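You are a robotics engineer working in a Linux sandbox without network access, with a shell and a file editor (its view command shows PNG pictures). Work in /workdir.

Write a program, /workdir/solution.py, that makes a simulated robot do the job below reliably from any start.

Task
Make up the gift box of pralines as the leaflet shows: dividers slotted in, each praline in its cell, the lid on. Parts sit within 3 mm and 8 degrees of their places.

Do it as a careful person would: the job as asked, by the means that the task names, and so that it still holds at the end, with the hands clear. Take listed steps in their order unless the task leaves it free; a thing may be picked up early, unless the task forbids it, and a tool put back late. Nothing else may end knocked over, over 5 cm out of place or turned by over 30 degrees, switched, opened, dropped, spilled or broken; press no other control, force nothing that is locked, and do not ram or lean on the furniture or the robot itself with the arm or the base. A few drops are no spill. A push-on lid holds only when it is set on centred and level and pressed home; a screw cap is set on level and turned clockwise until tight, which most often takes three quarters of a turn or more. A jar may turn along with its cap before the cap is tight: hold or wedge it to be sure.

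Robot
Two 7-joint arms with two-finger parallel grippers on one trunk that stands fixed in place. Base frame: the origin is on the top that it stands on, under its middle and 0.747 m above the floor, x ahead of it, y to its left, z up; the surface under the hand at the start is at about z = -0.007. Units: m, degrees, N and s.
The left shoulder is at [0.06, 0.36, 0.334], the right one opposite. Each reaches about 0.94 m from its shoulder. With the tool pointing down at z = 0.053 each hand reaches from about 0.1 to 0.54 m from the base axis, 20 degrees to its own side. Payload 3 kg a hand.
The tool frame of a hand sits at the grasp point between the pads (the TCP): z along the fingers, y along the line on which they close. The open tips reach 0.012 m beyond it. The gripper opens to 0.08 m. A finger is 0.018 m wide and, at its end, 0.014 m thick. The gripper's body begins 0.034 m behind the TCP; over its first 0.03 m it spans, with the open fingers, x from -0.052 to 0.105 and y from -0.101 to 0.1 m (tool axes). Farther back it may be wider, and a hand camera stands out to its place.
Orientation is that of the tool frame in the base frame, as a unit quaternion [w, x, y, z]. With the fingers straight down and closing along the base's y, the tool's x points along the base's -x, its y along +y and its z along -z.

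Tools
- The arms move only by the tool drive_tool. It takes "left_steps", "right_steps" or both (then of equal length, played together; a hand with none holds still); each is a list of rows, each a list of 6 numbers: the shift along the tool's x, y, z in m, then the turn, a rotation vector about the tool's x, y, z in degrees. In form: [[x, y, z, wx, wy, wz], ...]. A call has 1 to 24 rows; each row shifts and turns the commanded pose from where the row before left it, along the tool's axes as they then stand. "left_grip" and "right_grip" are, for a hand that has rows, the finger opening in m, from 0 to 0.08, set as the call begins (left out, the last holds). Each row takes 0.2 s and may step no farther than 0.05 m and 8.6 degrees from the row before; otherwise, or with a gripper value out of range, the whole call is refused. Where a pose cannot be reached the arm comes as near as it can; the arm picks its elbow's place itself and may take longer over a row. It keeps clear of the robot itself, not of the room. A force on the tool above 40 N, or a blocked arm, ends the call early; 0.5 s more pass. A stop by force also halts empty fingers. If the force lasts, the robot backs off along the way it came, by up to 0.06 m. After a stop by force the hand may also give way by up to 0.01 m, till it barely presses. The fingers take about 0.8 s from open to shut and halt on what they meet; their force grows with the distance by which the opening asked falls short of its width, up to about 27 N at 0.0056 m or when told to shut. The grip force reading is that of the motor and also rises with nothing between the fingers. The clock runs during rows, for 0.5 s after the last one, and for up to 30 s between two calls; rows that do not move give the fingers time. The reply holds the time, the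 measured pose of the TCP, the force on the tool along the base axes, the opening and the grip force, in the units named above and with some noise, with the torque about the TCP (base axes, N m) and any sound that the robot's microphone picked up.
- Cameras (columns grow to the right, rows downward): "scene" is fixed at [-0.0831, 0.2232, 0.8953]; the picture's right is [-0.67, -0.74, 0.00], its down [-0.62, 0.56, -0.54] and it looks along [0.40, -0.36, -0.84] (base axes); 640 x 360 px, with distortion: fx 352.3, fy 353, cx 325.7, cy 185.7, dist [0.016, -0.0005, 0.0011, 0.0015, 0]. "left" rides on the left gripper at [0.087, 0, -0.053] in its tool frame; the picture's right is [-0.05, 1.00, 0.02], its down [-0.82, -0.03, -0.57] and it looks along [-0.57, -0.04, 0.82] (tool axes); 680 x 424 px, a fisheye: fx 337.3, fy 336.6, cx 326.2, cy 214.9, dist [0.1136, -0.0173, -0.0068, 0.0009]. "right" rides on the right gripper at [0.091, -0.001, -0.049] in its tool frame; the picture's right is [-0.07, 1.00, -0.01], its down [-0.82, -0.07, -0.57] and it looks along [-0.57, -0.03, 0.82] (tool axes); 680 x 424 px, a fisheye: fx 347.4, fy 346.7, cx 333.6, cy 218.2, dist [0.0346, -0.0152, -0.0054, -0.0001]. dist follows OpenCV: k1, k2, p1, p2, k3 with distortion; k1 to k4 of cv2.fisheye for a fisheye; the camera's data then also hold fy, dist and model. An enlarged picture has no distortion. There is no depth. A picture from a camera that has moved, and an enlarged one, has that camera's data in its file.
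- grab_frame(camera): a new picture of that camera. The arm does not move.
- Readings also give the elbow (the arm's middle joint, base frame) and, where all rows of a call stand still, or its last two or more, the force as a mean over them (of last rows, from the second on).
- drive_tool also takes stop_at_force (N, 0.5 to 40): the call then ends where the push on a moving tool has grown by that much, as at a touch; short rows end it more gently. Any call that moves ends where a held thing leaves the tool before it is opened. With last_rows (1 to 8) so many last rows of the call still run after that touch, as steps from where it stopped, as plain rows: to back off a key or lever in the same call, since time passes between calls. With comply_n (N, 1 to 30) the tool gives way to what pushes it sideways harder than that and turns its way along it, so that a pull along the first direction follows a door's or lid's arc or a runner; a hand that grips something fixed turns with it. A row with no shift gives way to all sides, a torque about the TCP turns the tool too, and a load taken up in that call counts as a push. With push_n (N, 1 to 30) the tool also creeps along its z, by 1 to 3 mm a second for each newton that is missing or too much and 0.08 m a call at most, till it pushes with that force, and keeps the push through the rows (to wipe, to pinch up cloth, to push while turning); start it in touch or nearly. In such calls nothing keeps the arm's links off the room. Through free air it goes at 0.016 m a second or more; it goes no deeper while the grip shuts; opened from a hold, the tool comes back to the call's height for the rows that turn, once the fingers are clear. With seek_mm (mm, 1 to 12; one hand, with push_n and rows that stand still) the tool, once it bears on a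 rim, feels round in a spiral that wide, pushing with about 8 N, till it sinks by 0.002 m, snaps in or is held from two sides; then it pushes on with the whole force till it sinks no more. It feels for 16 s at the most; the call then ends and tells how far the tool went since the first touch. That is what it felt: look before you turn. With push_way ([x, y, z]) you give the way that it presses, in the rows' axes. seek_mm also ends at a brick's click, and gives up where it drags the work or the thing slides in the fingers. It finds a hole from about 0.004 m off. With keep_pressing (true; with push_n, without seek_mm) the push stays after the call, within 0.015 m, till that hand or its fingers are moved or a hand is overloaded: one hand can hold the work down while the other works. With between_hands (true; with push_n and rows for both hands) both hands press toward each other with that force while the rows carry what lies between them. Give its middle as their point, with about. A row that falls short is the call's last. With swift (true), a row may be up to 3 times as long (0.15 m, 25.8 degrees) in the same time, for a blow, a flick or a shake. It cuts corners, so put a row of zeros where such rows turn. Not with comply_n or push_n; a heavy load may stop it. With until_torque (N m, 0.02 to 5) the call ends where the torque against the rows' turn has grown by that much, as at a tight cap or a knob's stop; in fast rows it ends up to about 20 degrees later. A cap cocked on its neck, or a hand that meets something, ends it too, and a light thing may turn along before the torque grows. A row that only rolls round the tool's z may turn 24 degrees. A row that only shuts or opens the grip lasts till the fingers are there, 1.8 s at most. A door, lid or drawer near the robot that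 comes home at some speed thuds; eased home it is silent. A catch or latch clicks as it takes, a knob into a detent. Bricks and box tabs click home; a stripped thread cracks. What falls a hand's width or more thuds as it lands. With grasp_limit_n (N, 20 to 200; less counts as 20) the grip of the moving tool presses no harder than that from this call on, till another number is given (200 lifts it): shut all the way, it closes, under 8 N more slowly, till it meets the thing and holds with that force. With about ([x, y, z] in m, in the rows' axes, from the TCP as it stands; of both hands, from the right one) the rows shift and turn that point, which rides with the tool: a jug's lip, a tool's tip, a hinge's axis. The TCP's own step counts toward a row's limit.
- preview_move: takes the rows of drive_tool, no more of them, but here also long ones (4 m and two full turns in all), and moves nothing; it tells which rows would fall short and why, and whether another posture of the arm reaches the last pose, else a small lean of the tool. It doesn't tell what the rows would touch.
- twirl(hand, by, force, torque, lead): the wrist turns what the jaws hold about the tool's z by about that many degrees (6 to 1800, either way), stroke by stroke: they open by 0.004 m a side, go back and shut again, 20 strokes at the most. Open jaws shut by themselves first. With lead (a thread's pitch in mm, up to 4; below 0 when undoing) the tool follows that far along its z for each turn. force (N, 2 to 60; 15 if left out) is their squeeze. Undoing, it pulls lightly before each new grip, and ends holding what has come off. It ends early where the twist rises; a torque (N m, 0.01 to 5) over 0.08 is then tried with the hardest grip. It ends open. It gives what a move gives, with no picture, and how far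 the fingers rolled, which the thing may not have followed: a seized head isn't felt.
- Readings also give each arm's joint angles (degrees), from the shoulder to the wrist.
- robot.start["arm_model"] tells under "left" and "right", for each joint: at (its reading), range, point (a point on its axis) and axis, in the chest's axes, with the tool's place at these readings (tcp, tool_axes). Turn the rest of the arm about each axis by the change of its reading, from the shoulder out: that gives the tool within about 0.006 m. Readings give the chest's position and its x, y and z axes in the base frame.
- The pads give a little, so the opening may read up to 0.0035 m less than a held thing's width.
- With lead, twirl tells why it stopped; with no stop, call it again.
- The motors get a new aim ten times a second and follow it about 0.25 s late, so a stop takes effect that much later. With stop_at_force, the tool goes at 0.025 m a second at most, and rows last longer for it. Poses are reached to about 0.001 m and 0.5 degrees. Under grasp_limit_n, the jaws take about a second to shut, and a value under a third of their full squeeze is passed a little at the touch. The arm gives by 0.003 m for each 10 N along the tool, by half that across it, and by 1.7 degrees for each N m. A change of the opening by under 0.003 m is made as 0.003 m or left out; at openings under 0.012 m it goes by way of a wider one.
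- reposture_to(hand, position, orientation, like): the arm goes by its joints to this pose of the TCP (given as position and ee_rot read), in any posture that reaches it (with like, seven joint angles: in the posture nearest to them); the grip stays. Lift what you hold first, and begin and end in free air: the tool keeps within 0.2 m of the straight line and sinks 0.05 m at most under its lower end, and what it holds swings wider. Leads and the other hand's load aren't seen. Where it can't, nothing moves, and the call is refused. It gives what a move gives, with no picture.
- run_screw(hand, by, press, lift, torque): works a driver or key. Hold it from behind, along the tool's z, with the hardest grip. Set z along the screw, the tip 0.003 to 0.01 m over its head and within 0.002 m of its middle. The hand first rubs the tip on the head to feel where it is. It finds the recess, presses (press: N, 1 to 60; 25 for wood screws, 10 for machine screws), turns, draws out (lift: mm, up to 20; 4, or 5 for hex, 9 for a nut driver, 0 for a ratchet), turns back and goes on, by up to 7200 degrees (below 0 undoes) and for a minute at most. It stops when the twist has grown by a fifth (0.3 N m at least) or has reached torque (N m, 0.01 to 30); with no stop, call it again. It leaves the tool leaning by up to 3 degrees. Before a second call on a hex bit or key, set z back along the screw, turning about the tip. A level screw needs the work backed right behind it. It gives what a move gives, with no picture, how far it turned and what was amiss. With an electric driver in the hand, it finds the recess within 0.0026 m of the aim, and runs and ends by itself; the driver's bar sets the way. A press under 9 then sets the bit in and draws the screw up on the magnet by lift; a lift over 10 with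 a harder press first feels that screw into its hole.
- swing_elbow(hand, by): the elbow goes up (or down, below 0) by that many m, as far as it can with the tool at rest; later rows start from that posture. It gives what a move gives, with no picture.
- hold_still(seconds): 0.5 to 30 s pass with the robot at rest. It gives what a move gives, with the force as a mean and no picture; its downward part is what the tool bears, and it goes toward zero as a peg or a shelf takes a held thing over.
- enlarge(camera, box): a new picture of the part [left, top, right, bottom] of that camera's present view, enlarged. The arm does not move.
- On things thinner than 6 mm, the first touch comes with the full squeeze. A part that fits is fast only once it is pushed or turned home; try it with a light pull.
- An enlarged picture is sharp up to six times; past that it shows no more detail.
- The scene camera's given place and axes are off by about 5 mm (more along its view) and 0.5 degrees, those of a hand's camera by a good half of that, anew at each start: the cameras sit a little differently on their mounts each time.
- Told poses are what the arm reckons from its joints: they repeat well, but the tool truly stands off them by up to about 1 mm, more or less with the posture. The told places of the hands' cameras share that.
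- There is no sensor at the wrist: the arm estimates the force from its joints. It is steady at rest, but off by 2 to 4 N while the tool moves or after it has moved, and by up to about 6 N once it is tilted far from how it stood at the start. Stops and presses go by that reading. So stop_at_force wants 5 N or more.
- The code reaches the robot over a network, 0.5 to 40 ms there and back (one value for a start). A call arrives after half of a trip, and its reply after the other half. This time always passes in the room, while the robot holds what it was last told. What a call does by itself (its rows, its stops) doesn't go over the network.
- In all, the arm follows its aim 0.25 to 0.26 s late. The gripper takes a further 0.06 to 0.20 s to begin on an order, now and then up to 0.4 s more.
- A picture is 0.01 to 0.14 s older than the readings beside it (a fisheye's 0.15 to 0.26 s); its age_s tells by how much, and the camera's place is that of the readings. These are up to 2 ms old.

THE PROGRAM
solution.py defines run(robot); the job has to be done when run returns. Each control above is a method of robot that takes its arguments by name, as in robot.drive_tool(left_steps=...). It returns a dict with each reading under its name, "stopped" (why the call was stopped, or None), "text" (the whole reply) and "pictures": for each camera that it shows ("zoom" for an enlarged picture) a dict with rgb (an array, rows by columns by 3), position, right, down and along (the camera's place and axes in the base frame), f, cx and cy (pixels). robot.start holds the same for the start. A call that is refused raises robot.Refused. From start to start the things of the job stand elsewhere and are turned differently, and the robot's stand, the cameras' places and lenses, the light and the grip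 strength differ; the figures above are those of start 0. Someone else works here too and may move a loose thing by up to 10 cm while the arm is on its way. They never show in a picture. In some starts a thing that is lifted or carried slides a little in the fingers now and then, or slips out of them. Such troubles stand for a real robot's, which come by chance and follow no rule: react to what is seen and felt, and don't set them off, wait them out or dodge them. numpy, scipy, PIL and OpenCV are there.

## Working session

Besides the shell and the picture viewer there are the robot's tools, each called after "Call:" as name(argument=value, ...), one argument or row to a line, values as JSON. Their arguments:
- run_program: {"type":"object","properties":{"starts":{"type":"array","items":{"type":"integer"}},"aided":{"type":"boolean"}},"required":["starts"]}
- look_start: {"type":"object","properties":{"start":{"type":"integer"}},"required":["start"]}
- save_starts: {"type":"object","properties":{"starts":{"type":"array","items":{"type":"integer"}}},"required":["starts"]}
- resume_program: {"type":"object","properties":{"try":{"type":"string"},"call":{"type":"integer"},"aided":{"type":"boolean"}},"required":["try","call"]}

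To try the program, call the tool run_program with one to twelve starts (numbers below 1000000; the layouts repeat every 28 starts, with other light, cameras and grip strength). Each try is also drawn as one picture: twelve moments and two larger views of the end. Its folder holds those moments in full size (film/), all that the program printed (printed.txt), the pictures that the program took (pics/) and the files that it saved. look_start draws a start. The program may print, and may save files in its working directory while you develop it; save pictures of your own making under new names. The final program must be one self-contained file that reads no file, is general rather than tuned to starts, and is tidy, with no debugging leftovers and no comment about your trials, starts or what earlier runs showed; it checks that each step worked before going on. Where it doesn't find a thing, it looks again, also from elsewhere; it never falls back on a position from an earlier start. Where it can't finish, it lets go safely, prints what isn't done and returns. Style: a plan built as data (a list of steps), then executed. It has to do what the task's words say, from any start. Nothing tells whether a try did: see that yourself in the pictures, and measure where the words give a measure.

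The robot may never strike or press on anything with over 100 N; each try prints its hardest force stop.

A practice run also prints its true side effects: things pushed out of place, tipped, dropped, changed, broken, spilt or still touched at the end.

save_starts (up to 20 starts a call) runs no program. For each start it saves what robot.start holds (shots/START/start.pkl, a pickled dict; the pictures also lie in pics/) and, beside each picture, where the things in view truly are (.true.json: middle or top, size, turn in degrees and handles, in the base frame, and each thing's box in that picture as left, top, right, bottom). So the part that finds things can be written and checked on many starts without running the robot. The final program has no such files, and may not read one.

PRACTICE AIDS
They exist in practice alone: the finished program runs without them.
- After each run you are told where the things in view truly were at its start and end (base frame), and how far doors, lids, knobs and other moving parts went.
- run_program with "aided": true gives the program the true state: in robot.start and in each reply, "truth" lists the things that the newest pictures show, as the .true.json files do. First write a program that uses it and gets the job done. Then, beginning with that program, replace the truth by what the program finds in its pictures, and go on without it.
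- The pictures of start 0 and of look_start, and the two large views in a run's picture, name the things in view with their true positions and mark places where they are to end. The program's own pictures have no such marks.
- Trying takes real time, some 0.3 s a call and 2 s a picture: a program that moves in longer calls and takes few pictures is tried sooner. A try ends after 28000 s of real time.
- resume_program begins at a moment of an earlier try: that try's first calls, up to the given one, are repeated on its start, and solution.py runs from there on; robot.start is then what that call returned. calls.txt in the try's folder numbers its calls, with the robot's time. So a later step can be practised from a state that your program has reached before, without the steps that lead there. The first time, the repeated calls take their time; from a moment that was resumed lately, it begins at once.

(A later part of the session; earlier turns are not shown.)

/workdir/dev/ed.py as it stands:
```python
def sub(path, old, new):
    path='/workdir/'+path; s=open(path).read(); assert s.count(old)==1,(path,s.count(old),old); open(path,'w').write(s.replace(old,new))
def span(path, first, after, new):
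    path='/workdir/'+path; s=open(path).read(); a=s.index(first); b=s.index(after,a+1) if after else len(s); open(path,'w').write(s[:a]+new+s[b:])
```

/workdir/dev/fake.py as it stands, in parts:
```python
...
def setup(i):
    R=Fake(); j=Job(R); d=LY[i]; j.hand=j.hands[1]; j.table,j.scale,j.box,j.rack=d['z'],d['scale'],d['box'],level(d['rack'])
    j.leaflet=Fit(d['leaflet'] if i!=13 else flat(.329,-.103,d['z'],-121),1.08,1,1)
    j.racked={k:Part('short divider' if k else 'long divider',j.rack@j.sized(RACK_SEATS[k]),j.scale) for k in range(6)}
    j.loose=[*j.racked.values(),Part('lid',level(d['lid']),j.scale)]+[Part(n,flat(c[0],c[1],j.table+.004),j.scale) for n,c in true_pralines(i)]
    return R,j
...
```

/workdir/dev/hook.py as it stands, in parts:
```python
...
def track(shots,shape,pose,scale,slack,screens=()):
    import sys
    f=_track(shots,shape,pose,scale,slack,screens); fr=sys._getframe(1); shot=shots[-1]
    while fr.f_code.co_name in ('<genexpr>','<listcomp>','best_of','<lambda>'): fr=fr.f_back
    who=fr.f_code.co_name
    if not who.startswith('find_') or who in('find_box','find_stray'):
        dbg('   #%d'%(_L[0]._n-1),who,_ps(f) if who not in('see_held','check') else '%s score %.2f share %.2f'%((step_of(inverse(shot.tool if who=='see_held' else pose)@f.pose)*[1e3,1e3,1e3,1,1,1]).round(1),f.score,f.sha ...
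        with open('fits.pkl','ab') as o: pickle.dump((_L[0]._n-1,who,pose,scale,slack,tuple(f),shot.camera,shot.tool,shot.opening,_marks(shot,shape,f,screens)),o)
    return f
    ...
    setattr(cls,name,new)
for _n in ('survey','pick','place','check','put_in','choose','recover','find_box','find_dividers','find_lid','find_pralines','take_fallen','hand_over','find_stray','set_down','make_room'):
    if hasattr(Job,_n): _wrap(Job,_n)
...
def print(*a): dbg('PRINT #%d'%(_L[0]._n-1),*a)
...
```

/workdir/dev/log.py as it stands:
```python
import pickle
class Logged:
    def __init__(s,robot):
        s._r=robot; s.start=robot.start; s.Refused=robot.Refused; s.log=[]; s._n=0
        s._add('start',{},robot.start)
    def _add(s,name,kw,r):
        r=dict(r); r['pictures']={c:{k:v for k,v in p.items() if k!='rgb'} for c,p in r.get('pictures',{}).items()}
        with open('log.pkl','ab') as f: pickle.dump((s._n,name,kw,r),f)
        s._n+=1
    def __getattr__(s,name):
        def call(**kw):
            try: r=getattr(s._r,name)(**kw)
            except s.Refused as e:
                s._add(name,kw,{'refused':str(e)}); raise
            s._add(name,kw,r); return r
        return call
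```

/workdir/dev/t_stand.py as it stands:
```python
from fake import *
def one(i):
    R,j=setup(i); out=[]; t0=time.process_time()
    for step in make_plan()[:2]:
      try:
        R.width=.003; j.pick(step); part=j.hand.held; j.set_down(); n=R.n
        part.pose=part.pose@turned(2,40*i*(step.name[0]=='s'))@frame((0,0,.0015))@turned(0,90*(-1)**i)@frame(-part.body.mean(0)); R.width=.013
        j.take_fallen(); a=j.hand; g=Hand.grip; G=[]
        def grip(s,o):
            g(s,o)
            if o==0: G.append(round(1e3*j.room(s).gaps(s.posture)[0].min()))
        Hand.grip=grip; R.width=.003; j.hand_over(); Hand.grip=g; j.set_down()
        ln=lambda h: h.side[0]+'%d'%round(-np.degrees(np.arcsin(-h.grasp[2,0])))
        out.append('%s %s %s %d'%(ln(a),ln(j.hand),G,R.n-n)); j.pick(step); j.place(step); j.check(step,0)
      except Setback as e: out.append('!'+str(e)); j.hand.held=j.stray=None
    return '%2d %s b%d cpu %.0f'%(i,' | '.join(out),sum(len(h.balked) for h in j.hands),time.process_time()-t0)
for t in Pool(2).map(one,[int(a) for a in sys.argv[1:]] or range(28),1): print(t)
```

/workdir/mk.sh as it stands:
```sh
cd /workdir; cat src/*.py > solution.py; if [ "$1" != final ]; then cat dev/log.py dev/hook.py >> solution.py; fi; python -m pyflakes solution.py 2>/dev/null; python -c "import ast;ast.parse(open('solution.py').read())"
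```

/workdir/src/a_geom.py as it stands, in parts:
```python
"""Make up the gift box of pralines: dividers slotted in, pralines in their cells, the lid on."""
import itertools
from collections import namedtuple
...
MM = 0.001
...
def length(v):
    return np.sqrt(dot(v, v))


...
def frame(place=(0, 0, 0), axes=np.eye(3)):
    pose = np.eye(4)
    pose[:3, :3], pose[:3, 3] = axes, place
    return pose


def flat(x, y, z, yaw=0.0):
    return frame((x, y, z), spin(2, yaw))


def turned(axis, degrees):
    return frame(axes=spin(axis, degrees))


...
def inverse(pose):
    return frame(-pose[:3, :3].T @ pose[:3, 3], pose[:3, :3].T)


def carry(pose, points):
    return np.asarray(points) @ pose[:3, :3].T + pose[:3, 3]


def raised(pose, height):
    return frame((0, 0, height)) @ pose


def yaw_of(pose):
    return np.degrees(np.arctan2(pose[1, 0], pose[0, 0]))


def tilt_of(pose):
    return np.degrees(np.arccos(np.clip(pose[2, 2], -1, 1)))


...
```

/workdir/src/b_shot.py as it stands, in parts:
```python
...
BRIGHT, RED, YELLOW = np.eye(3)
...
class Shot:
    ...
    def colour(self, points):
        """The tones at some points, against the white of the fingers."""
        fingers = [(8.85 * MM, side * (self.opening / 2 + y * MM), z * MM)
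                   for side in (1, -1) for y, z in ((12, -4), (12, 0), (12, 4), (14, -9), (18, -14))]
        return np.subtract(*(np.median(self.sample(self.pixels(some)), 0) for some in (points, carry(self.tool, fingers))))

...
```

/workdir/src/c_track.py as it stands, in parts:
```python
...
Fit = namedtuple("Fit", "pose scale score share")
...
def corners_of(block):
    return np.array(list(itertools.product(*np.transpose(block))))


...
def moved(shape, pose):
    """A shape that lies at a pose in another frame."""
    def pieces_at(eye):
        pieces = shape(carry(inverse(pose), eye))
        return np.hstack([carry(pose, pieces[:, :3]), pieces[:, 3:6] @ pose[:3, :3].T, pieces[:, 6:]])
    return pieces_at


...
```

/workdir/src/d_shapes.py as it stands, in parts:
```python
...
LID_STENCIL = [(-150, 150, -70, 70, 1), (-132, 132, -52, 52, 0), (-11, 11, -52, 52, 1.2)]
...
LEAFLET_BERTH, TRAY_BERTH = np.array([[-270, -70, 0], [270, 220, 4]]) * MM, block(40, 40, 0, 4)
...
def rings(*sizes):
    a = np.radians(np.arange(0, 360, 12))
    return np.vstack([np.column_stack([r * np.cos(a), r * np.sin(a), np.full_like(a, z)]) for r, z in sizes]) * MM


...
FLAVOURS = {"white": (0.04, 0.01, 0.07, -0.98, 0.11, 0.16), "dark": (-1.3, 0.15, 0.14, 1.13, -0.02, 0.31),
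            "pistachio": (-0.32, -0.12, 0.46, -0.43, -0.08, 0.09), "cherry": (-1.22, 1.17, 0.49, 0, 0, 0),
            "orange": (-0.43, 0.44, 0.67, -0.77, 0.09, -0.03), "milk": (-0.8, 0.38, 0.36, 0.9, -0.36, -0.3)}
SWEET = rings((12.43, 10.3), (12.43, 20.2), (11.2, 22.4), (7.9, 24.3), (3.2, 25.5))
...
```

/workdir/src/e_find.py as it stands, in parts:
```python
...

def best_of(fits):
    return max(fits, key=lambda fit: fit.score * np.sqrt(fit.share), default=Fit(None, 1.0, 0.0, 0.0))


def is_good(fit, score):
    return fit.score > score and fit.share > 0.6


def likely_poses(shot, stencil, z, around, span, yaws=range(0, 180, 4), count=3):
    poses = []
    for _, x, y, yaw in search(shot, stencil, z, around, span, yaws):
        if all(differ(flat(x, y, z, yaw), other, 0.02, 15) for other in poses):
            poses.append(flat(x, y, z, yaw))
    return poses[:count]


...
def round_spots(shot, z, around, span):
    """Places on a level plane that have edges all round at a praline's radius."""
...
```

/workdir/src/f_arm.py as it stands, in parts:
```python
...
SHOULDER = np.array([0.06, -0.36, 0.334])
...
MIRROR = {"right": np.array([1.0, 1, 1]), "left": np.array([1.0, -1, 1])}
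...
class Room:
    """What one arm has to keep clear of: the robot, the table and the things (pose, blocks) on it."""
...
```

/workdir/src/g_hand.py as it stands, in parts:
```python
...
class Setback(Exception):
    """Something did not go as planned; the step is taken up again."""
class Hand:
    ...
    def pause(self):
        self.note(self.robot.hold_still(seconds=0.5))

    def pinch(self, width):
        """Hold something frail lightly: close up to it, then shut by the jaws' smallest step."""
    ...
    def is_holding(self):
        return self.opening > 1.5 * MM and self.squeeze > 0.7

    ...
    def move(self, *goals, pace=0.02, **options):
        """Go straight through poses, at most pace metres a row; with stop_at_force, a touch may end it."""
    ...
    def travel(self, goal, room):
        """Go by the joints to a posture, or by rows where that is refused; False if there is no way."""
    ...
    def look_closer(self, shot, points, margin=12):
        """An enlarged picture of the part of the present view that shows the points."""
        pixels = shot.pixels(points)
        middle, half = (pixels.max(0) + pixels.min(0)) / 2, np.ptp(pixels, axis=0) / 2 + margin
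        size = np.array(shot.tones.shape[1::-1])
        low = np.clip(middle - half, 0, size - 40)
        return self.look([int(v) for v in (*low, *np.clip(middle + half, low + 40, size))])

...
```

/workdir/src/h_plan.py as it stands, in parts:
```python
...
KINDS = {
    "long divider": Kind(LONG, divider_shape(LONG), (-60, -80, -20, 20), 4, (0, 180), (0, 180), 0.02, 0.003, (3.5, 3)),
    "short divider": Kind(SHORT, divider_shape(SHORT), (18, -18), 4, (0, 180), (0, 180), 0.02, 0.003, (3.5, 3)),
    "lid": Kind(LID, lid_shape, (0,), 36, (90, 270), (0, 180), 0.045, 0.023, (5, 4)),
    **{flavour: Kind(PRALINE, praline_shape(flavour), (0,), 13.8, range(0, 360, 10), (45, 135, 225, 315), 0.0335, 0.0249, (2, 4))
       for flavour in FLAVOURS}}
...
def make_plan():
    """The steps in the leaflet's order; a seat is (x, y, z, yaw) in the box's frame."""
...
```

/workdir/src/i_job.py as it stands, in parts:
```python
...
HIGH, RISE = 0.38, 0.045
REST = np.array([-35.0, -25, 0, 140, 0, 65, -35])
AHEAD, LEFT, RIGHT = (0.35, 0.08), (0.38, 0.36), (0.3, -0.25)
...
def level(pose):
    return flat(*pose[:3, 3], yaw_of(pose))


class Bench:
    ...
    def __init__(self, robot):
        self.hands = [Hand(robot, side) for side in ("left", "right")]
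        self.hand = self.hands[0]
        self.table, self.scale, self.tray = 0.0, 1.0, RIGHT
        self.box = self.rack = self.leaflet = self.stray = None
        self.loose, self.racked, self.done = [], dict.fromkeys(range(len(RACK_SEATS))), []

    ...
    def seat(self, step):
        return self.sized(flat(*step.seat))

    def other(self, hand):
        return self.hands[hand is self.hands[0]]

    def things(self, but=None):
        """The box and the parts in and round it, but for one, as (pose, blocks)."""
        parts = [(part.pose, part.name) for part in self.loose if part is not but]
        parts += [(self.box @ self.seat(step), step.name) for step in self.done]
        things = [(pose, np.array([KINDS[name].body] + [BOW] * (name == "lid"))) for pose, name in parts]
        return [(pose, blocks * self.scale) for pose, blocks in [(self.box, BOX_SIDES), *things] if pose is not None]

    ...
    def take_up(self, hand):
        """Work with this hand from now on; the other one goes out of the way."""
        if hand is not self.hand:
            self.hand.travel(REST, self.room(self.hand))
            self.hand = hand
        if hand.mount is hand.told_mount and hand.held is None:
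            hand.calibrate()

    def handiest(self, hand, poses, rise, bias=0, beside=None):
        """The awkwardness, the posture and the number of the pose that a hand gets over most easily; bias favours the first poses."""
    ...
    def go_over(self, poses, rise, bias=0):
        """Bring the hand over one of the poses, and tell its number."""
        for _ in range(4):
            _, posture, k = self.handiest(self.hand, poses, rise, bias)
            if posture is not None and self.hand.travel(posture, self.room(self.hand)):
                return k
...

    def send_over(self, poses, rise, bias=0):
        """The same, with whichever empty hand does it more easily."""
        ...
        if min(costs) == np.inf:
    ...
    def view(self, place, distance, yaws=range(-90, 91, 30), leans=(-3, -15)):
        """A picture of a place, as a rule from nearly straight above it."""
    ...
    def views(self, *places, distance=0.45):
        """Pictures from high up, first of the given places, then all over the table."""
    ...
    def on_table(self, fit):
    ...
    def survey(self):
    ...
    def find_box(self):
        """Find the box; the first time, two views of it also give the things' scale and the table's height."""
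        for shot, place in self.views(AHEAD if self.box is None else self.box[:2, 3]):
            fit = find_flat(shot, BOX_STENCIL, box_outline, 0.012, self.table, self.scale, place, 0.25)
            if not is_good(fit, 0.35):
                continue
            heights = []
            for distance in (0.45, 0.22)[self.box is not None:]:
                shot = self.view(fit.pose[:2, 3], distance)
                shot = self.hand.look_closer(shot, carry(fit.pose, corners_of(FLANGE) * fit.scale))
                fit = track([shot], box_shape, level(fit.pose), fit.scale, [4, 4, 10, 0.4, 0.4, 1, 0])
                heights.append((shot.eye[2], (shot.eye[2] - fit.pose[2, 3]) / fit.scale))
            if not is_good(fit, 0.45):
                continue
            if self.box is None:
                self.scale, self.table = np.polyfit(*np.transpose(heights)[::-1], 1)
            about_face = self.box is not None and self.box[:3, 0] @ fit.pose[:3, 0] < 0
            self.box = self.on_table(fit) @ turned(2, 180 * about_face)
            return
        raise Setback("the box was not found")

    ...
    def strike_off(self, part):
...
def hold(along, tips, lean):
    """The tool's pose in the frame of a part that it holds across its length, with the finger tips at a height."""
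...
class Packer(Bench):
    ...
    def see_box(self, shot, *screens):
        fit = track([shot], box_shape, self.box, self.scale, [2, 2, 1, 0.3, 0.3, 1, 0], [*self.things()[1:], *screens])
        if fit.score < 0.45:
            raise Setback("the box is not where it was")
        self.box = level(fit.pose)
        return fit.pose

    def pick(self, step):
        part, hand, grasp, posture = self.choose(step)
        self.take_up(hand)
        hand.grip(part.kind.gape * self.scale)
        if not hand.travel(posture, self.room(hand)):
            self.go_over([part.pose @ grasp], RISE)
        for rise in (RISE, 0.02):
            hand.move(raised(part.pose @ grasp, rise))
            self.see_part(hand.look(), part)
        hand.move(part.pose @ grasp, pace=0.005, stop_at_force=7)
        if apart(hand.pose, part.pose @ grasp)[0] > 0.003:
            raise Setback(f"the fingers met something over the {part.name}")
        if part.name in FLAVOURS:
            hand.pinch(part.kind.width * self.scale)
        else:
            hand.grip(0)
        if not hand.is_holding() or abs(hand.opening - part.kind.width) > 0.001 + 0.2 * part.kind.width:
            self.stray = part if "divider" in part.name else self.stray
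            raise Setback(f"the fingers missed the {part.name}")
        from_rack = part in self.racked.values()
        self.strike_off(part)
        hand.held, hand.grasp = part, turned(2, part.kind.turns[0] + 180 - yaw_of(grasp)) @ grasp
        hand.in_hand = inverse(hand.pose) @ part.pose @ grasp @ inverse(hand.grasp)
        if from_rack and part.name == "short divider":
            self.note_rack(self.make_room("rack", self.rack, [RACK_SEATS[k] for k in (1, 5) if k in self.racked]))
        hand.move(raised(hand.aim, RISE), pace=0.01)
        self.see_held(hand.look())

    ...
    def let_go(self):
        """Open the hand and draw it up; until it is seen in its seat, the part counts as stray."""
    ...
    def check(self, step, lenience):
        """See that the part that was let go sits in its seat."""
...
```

```bash
cd /workdir
cat > src/j_recover.py <<'E'
# ---------------------------------------------------------------- making up for setbacks

# Ways to hold a divider, as (share of the distance to its end, lean); the first leave most room for the other hand.
END_WAYS = [(-1, -17), (1, 40), (-1, -8), (-1, 0), (1, 25), *itertools.product((1, -0.7, 0.7, -0.35, 0.35, 0), (0, 22))]
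# Ways to right a praline, as (turn of the hand, its lean as it takes it, its lean as it sets it down).
RIGHTING_WAYS = [(0, 45, -20), (180, -20, 45), (180, -10, 50), (0, 33, -24), (180, 0, 52), (0, 0, 0)]


def end_holds(part, tips, ways):
    end = min(part.body[1, 0] - 0.007, 0.09)
    return [turned(2, turn) @ hold(share * end, tips, lean) for share, lean in ways for turn in (0, 180)]


class Job(Packer):
    def bare_spots(self, part):
        """Level poses on the open table that leave room round a part and lie near the box, the best first."""
        spots = np.array([flat(x, y, self.table, yaw) for x in np.arange(0.26, 0.53, 0.02)
                          for y in np.arange(-0.44, 0.45, 0.02) for yaw in range(0, 360, 20) if np.hypot(x, y) < 0.57])
        lines = spots[:, None, :3, 3] + np.linspace(*part.body[:, :1], 9) * spots[:, None, :3, 0]
        berths = [(other.pose, [TRAY_BERTH]) for other in self.loose if other.name in FLAVOURS] + [(self.leaflet.pose, [LEAFLET_BERTH])]
        room = np.min([room.clearance(lines) for room in (self.room(self.hand), Room(self.hand.side, REST, self.table, berths))], (0, 2))
        reach = length(spots[:, :3, 3] - SHOULDER * MIRROR[self.hand.side])
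        cost = 0.05 * length(spots[:, :2, 3] - [0.38, self.box[1, 3]]) + np.maximum(reach - 0.7, 0) - np.minimum(room - part.body[1, 1], 0.05)
        return spots[np.argsort(cost)[np.arange(100) + np.arange(100) ** 2 // 20]]

    def come_down(self, tool, part):
        """Go down to a pose over the table, and on to a touch unless the part is frail."""
        self.hand.move(raised(tool, 0.025))
        self.hand.move(raised(tool, 0 if part.name in FLAVOURS else -0.004), pace=0.004, stop_at_force=6)

    def set_down(self):
        """Stand what the hand holds on the open table. A divider first settles between loose fingers."""
        hand = self.hand
        tools = self.bare_spots(hand.held) @ hand.grasp
        self.come_down(tools[self.go_over(tools, RISE, 0.1)], hand.held)
        if hand.opening < 0.005:
            hand.grip(hand.opening + 0.0035)
            hand.grip(0)
        self.let_go()

    def find_stray(self, step):
        """Look for the stray part, however it lies, first where it was last; then measure it from three sides."""
        part = self.stray
        middle = frame(part.body.mean(0))
        screens = [(pose, np.sort(blocks, 1) + [[-1.5 * MM], [1.5 * MM]]) for pose, blocks in self.things(part) if part.name != "lid"]
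        for shot, place in self.views(part.pose[:2, 3], distance=0.35):
            shot.screens += screens
            fit = find_fallen(shot, part, [part.pose @ middle, self.box @ self.seat(step) @ middle], self.table, self.scale, place)
            if merit_of(fit) < 0.4:
                continue
            shots, corners = [], carry(fit.pose @ inverse(middle), corners_of(part.body))
            for side in (0, 1, -1):
                with contextlib.suppress(Setback):
                    shot = self.view(carry(level(fit.pose), (0, 0.09 * side, 0)), 0.24) if side else shot
                    shots.append(self.hand.look_closer(shot, corners, 25))
            fit = best_of(track_fallen(shots, part, fit.pose @ turned(0, roll), self.scale, 3, screens) for roll in (0, 30, -30, 90))
            if merit_of(fit) > 0.4:
                part.pose = right_way_round(shots, part, fit) @ inverse(middle)
                self.strike_off(part)
                self.loose.append(part)
                return
        raise Setback(f"the {part.name} was not found again")

    def take_fallen(self, foot, holds):
        """Take the stray part in the first handy hold that leaves room for the fingers, and tell its number."""
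        part = self.stray
        gape = part.kind.gape * self.scale
        fingers = np.mgrid[-1:1:7j, -1:1:17j, 0:1:2j].T * [0.009, gape / 2 + 0.014, 0.01]
        clearance = Room(self.hand.side, REST, self.table, self.things(part)).clearance
        roomy = [k for k, grasp in enumerate(holds) if clearance(carry(foot @ grasp, fingers)).min() > 0.001]
        k = roomy[self.send_over([foot @ holds[k] for k in roomy], RISE, 0.6)]
        self.hand.grip(gape)
        self.come_down(foot @ holds[k], part)
        self.close_on(part, holds[k])
        self.hand.in_hand = inverse(foot @ holds[k]) @ part.pose
        self.hand.move(raised(self.hand.aim, RISE), pace=0.01)
        return k

    def hand_over(self):
        """Hold a divider upright by its edges, for the other hand to take it by its faces, if it can get there."""
        giver, taker, part = self.hand, self.other(self.hand), self.hand.held
        holds, options = end_holds(part, 4 * MM, END_WAYS[:2]), []
        for place in itertools.product((0.3, 0.42), (-0.1, 0.1), (0.22, 0.34), range(0, 360, 30)):
            cost, posture, _ = self.handiest(giver, [flat(*place) @ inverse(giver.in_hand)], 0)
            if posture is not None:
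                options.append((cost + self.handiest(taker, flat(*place) @ holds, RISE, beside=posture)[0], posture))
        if not any(cost < 18 and giver.travel(posture, self.room(giver)) for cost, posture in sorted(options, key=lambda option: option[0])[:4]):
            return
        meeting, self.hand = giver.pose @ giver.in_hand, taker
        taker.grip(0.026)
        grasp = holds[self.go_over(meeting @ holds, RISE)]
        taker.move(raised(meeting @ grasp, 0.025), meeting @ grasp, pace=0.005)
        part.pose = meeting
        self.close_on(part, grasp)
        giver.held = None
        giver.grip(0.03)
        giver.move(giver.aim @ frame((0, 0, -RISE)), pace=0.01)
        giver.travel(REST, self.room(giver, taker.posture))

    def right_divider(self):
        part = self.stray
        ridge = flat(*carry(part.pose, part.body.mean(0)), yaw_of(part.pose)) @ turned(1, -np.degrees(np.arcsin(part.pose[2, 0])))
        lie = inverse(ridge) @ part.pose
        foot = ridge @ frame((0, 0, carry(lie, corners_of(part.body))[:, 2].min()))
        part.pose = ridge @ turned(0, -90 * np.sign(lie[1, 2])) @ frame(-part.body.mean(0))
        self.take_fallen(foot, end_holds(part, 0, END_WAYS))
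        if self.hand.opening > 0.011:
            self.hand_over()
        elif lie[2, 2] < 0:
            self.hand.grasp = turned(0, 18) @ self.hand.grasp
        self.set_down()

    def right_praline(self):
        """Turn a praline that lies on its side so far up that it drops onto its foot."""
        part = self.stray
        foot = raised(level(part.pose @ frame((0, 0, 0.02 * self.scale)) @ turned(1, -90)), -0.013)
        turn, _, lean = RIGHTING_WAYS[self.take_fallen(foot, [turned(2, turn) @ hold(0, 0.006, lean) for turn, lean, _ in RIGHTING_WAYS])]
        grasp = turned(2, turn) @ hold(0, 0, lean)
        lowest = carry(grasp @ self.hand.in_hand, np.vstack([SWEET, rings((12.4, 0))]) * self.scale)[:, 2].min()
        self.hand.grasp = raised(grasp, 0.001 - lowest)
        self.set_down()

    def draw_back(self):
        self.hand.pause()
        if self.hand.held and self.hand.is_holding():
            self.hand.move(raised(self.hand.aim, RISE), pace=0.01)
        else:
            self.let_go()

    def empty_hands(self):
        for hand in self.hands:
            if hand.held:
                self.take_up(hand)
                self.set_down()

    def recover(self, step):
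        """After a setback, look anew at what a step needs, and right what has fallen over."""
        self.draw_back()
        holder = self.hand
        if self.box_lost and holder.held:
            with contextlib.suppress(Setback):
                self.find_box()
                return self.take_up(holder)
        self.empty_hands()
        if self.box_lost:
            self.find_box()
        if self.stray is None:
            return (self.find_pralines if step.name in FLAVOURS else self.find_lid if step.name == "lid" else self.find_dividers)()
        for _ in range(4):
            self.find_stray(step)
            if tilt_of(self.stray.pose) < 25 or step.name == "lid":
                return
            (self.right_praline if step.name in FLAVOURS else self.right_divider)()
        raise Setback(f"the {step.name} does not stand up")

    def carry_out(self, step):
        for attempt in range(6):
            try:
                if attempt:
                    self.recover(step)
                if not self.hand.held:
                    self.pick(step)
                self.place(step)
                return self.check(step, 0.3 * attempt)
            except Setback as setback:
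                print(f"Setback with the {step.name}: {setback}.")
        raise Setback(f"the {step.name} could not be put in its place")


def run(robot):
    job, plan = Job(robot), make_plan()
    try:
        job.survey()
        for step in plan:
            job.carry_out(step)
    except Setback as setback:
        print(f"Stopped, as {setback}. Not done: {', '.join(step.name for step in plan if step not in job.done)}.")
        for ending in (job.draw_back, job.empty_hands, job.let_go):
            with contextlib.suppress(Setback):
                ending()
E
cd dev; python - <<'E'
from ed import *
sub('src/a_geom.py','import itertools','import contextlib\nimport itertools')
span('src/e_find.py','def best_of','def is_good','''def merit_of(fit):
    return fit.score * np.sqrt(fit.share)


def best_of(fits):
    return max(fits, key=merit_of, default=Fit(None, 1.0, 0.0, 0.0))


''')
s=open('/workdir/src/e_find.py').read().rstrip('\n')+'''


def track_fallen(shots, part, pose, scale, slack, screens=()):
    """Fit a part that may lie anyhow; the pose is that of its middle."""
    x, y, z = np.ptp(part.body, axis=0) / (2 * MM)
    turns = np.minimum(np.degrees(slack / np.hypot([y, z, x], [z, x, y])), 20)
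    return track(shots, moved(part.kind.shape, frame(-part.kind.body.mean(0))), pose, scale, [slack, slack, slack, *turns, 0], screens)


def colour_match(shot, part, pose):
    """How well the colour round a part's supposed middle suits it: about 1 if it does."""
    if part.name in FLAVOURS:
        tones = np.array(FLAVOURS[part.name][:3])
        return 1.1 - 0.1 * length((shot.colour(carry(pose, rings((7, 4), (9, 7)))) - tones) / ([0.25, 0.06, 0.1] + np.abs(tones) * [0, 0.2, 0.25]))
    line = np.linspace(*part.body * [0.9, 0, 0], 20)
    return 1.0 if part.name == "lid" else np.clip((shot.colour(carry(pose, line)) @ YELLOW - 0.2) / 0.45, 0, 1.2)


def find_fallen(shot, part, guesses, table, scale, around):
    """The best fit of a part that may lie anyhow, at the guessed poses or anywhere round a place."""
    if part.name in FLAVOURS:
        lies = [np.eye(4), *(turned(2, yaw) @ turned(1, 95) for yaw in range(0, 360, 60))]
        more = [frame(spot) @ lie for spot in round_spots(shot, table + 0.016, around, 0.24)[:10] for lie in lies]
    elif part.name == "lid":
        more = [raised(pose, drop) for pose in likely_poses(shot, LID_STENCIL, table + 0.035, around, 0.15) for drop in (-0.016, -0.004)]
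    else:
        half = part.body[1, 0] / MM
        bars = likely_poses(shot, [(-half - 9, half + 9, -15, 15, 0), (-half, half, -6, 6, 1)], table + 0.01, around, 0.24, count=8)
        more = [pose @ turned(0, roll) for pose in bars for roll in (0, 90)]
    fits = [track_fallen([shot], part, guess, scale, 6) for guess in guesses + more]
    return best_of(fit._replace(score=fit.score * colour_match(shot, part, fit.pose)) for fit in fits)


'''
open('/workdir/src/e_find.py','w').write(s)
span('src/i_job.py','        if part.name in FLAVOURS:\n            hand.pinch','        if from_rack and','''        from_rack, seen = part in self.racked.values(), part.pose
        hand.grasp = turned(2, part.kind.turns[0] + 180 - yaw_of(grasp)) @ grasp
        part.pose = seen @ grasp @ inverse(hand.grasp)
        self.close_on(part, hand.grasp)
        if abs(hand.opening - part.kind.width) > 0.001 + 0.2 * part.kind.width:
            self.let_go()
            raise Setback(f"the {part.name} lay askew between the fingers")
''')
sub('src/i_job.py','''        from_rack, seen = part in self.racked.values(), part.pose
        hand.grasp = turned(2, part.kind.turns[0] + 180 - yaw_of(grasp)) @ grasp
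        part.pose = seen @ grasp @ inverse(hand.grasp)
        self.close_on(part, hand.grasp)
''','''        from_rack, turn = part in self.racked.values(), turned(2, yaw_of(grasp) - part.kind.turns[0] - 180)
        part.pose = part.pose @ turn
        self.close_on(part, inverse(turn) @ grasp)
''')
sub('src/i_job.py','    def pick(self, step):','''    def close_on(self, part, grasp):
        hand = self.hand
        if part.name in FLAVOURS:
            hand.pinch(part.kind.width * self.scale)
        else:
            hand.grip(0)
        if not hand.is_holding():
            self.stray = part
            raise Setback(f"the fingers missed the {part.name}")
        self.strike_off(part)
        hand.held, hand.grasp, hand.in_hand = part, grasp, inverse(hand.pose) @ part.pose

    def pick(self, step):''')
sub('src/i_job.py','''        if fit.score < 0.45:
            raise Setback("the box is not where it was")''','''        self.box_lost = fit.score < 0.45
        if self.box_lost:
            raise Setback("the box is not where it was")''')
sub('src/i_job.py','self.table, self.scale, self.tray = 0.0, 1.0, RIGHT','self.table, self.scale, self.tray, self.box_lost = 0.0, 1.0, RIGHT, False')
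sub('src/i_job.py','self.box = self.on_table(fit) @ turned(2, 180 * about_face)','self.box, self.box_lost = self.on_table(fit) @ turned(2, 180 * about_face), False')
sub('dev/hook.py',"'best_of','<lambda>')","'best_of','<lambda>','track_fallen')")
sub('dev/hook.py',"'take_fallen',","'right_divider','right_praline',")
sub('dev/t_stand.py','j.take_fallen(); a=j.hand; g=','a=j.hand; g=')
sub('dev/t_stand.py','R.width=.003; j.hand_over(); Hand.grip=g; j.set_down()','j.right_divider(); Hand.grip=g; a=j.other(j.hand); R.width=.003')
E
cd /workdir; cat > dev/x.py <<'E'
from fake import *
import lib
R,j=setup(9); P=make_plan()
for step in (P[1],P[7],P[-1]):
    R.width=KINDS[step.name].width*j.scale; j.pick(step); j.recover(step); part=j.stray; print(step.name,part.pose[:3,3],tilt_of(part.pose))
    if step.name in FLAVOURS:
        part.pose=part.pose@frame((0,0,.013))@turned(1,95)@frame((0,0,-.013)); j.right_praline(); print(part.pose[:3,3],tilt_of(part.pose),j.table); part.pose=level(part.pose)
    j.carry_out(step)
E
python dev/x.py 2>&1 | tail -12 | head -c 1500; python dev/t_stand.py 9 1 2>&1 | tail -5| head -c 800; sh mk.sh
```

```text
Traceback (most recent call last):
  File "/workdir/dev/x.py", line 5, in <module>
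    R.width=KINDS[step.name].width*j.scale; j.pick(step); j.recover(step); part=j.stray; print(step.name,part.pose[:3,3],tilt_of(part.pose))
                                                          ~~~~~~~~~^^^^^^
  File "/workdir/src/j_recover.py", line 150, in recover
    self.find_stray(step)
    ~~~~~~~~~~~~~~~^^^^^^
  File "/workdir/src/j_recover.py", line 58, in find_stray
    part.pose = right_way_round(shots, part, fit) @ inverse(middle)
                ^^^^^^^^^^^^^^^
NameError: name 'right_way_round' is not defined
 9 r-17 l-17 [14, 114] 31 | r-17 l-17 [241, 21] 27 b0 cpu 14
 1 l-17 r40 [154, 45] 35 | l-17 r-17 [68, 19] 32 b0 cpu 16
```

```bash
cd /workdir; ls; ls src dev; wc src/*.py; cat mk.sh
```

```text
dev
mk.sh
pics
runs
shots
solution.py
src
src_bak_029
start0
v
dev:
base.py
calls.py
e1.py
e2.py
ed.py
fake.py
fit_box.py
fit_box2.py
fit_pad.py
fit_pral.py
fit_things.py
grips.py
hook.py
judge.py
kin.py
layouts.pkl
lib.py
log.py
mont.py
noway.pkl
off.py
ov.py
pics.py
pinches.py
probe_body.py
probe_fine.py
probe_grip.py
probe_grip2.py
probe_grip3.py
probe_grip4.py
probe_play.py
probe_prev.py
probe_stand.py
refus.py
rel.py
replay.py
survey_probe.py
t1.py
t2.py
t3.py
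t_a.py
t_body.py
t_dry.py
t_gap.py
t_pral.py
t_reach.py
t_stand.py
t_stray.py
t_survey.py
tones.pkl
x.py
y.py

src:
a_geom.py
b_shot.py
c_track.py
d_shapes.py
e_find.py
f_arm.py
g_hand.py
h_plan.py
i_job.py
j_recover.py
   94   254  2083 src/a_geom.py
   81   478  4020 src/b_shot.py
  156  1073  8094 src/c_track.py
  120   923  6231 src/d_shapes.py
  104   728  5359 src/e_find.py
  189  1452 10266 src/f_arm.py
  127   640  6044 src/g_hand.py
   30   262  1780 src/h_plan.py
  395  2478 20992 src/i_job.py
  180  1035  9445 src/j_recover.py
 1476  9323 74314 total
cd /workdir; cat src/*.py > solution.py; if [ "$1" != final ]; then cat dev/log.py dev/hook.py >> solution.py; fi; python -m pyflakes solution.py 2>/dev/null; python -c "import ast;ast.parse(open('solution.py').read())"
```

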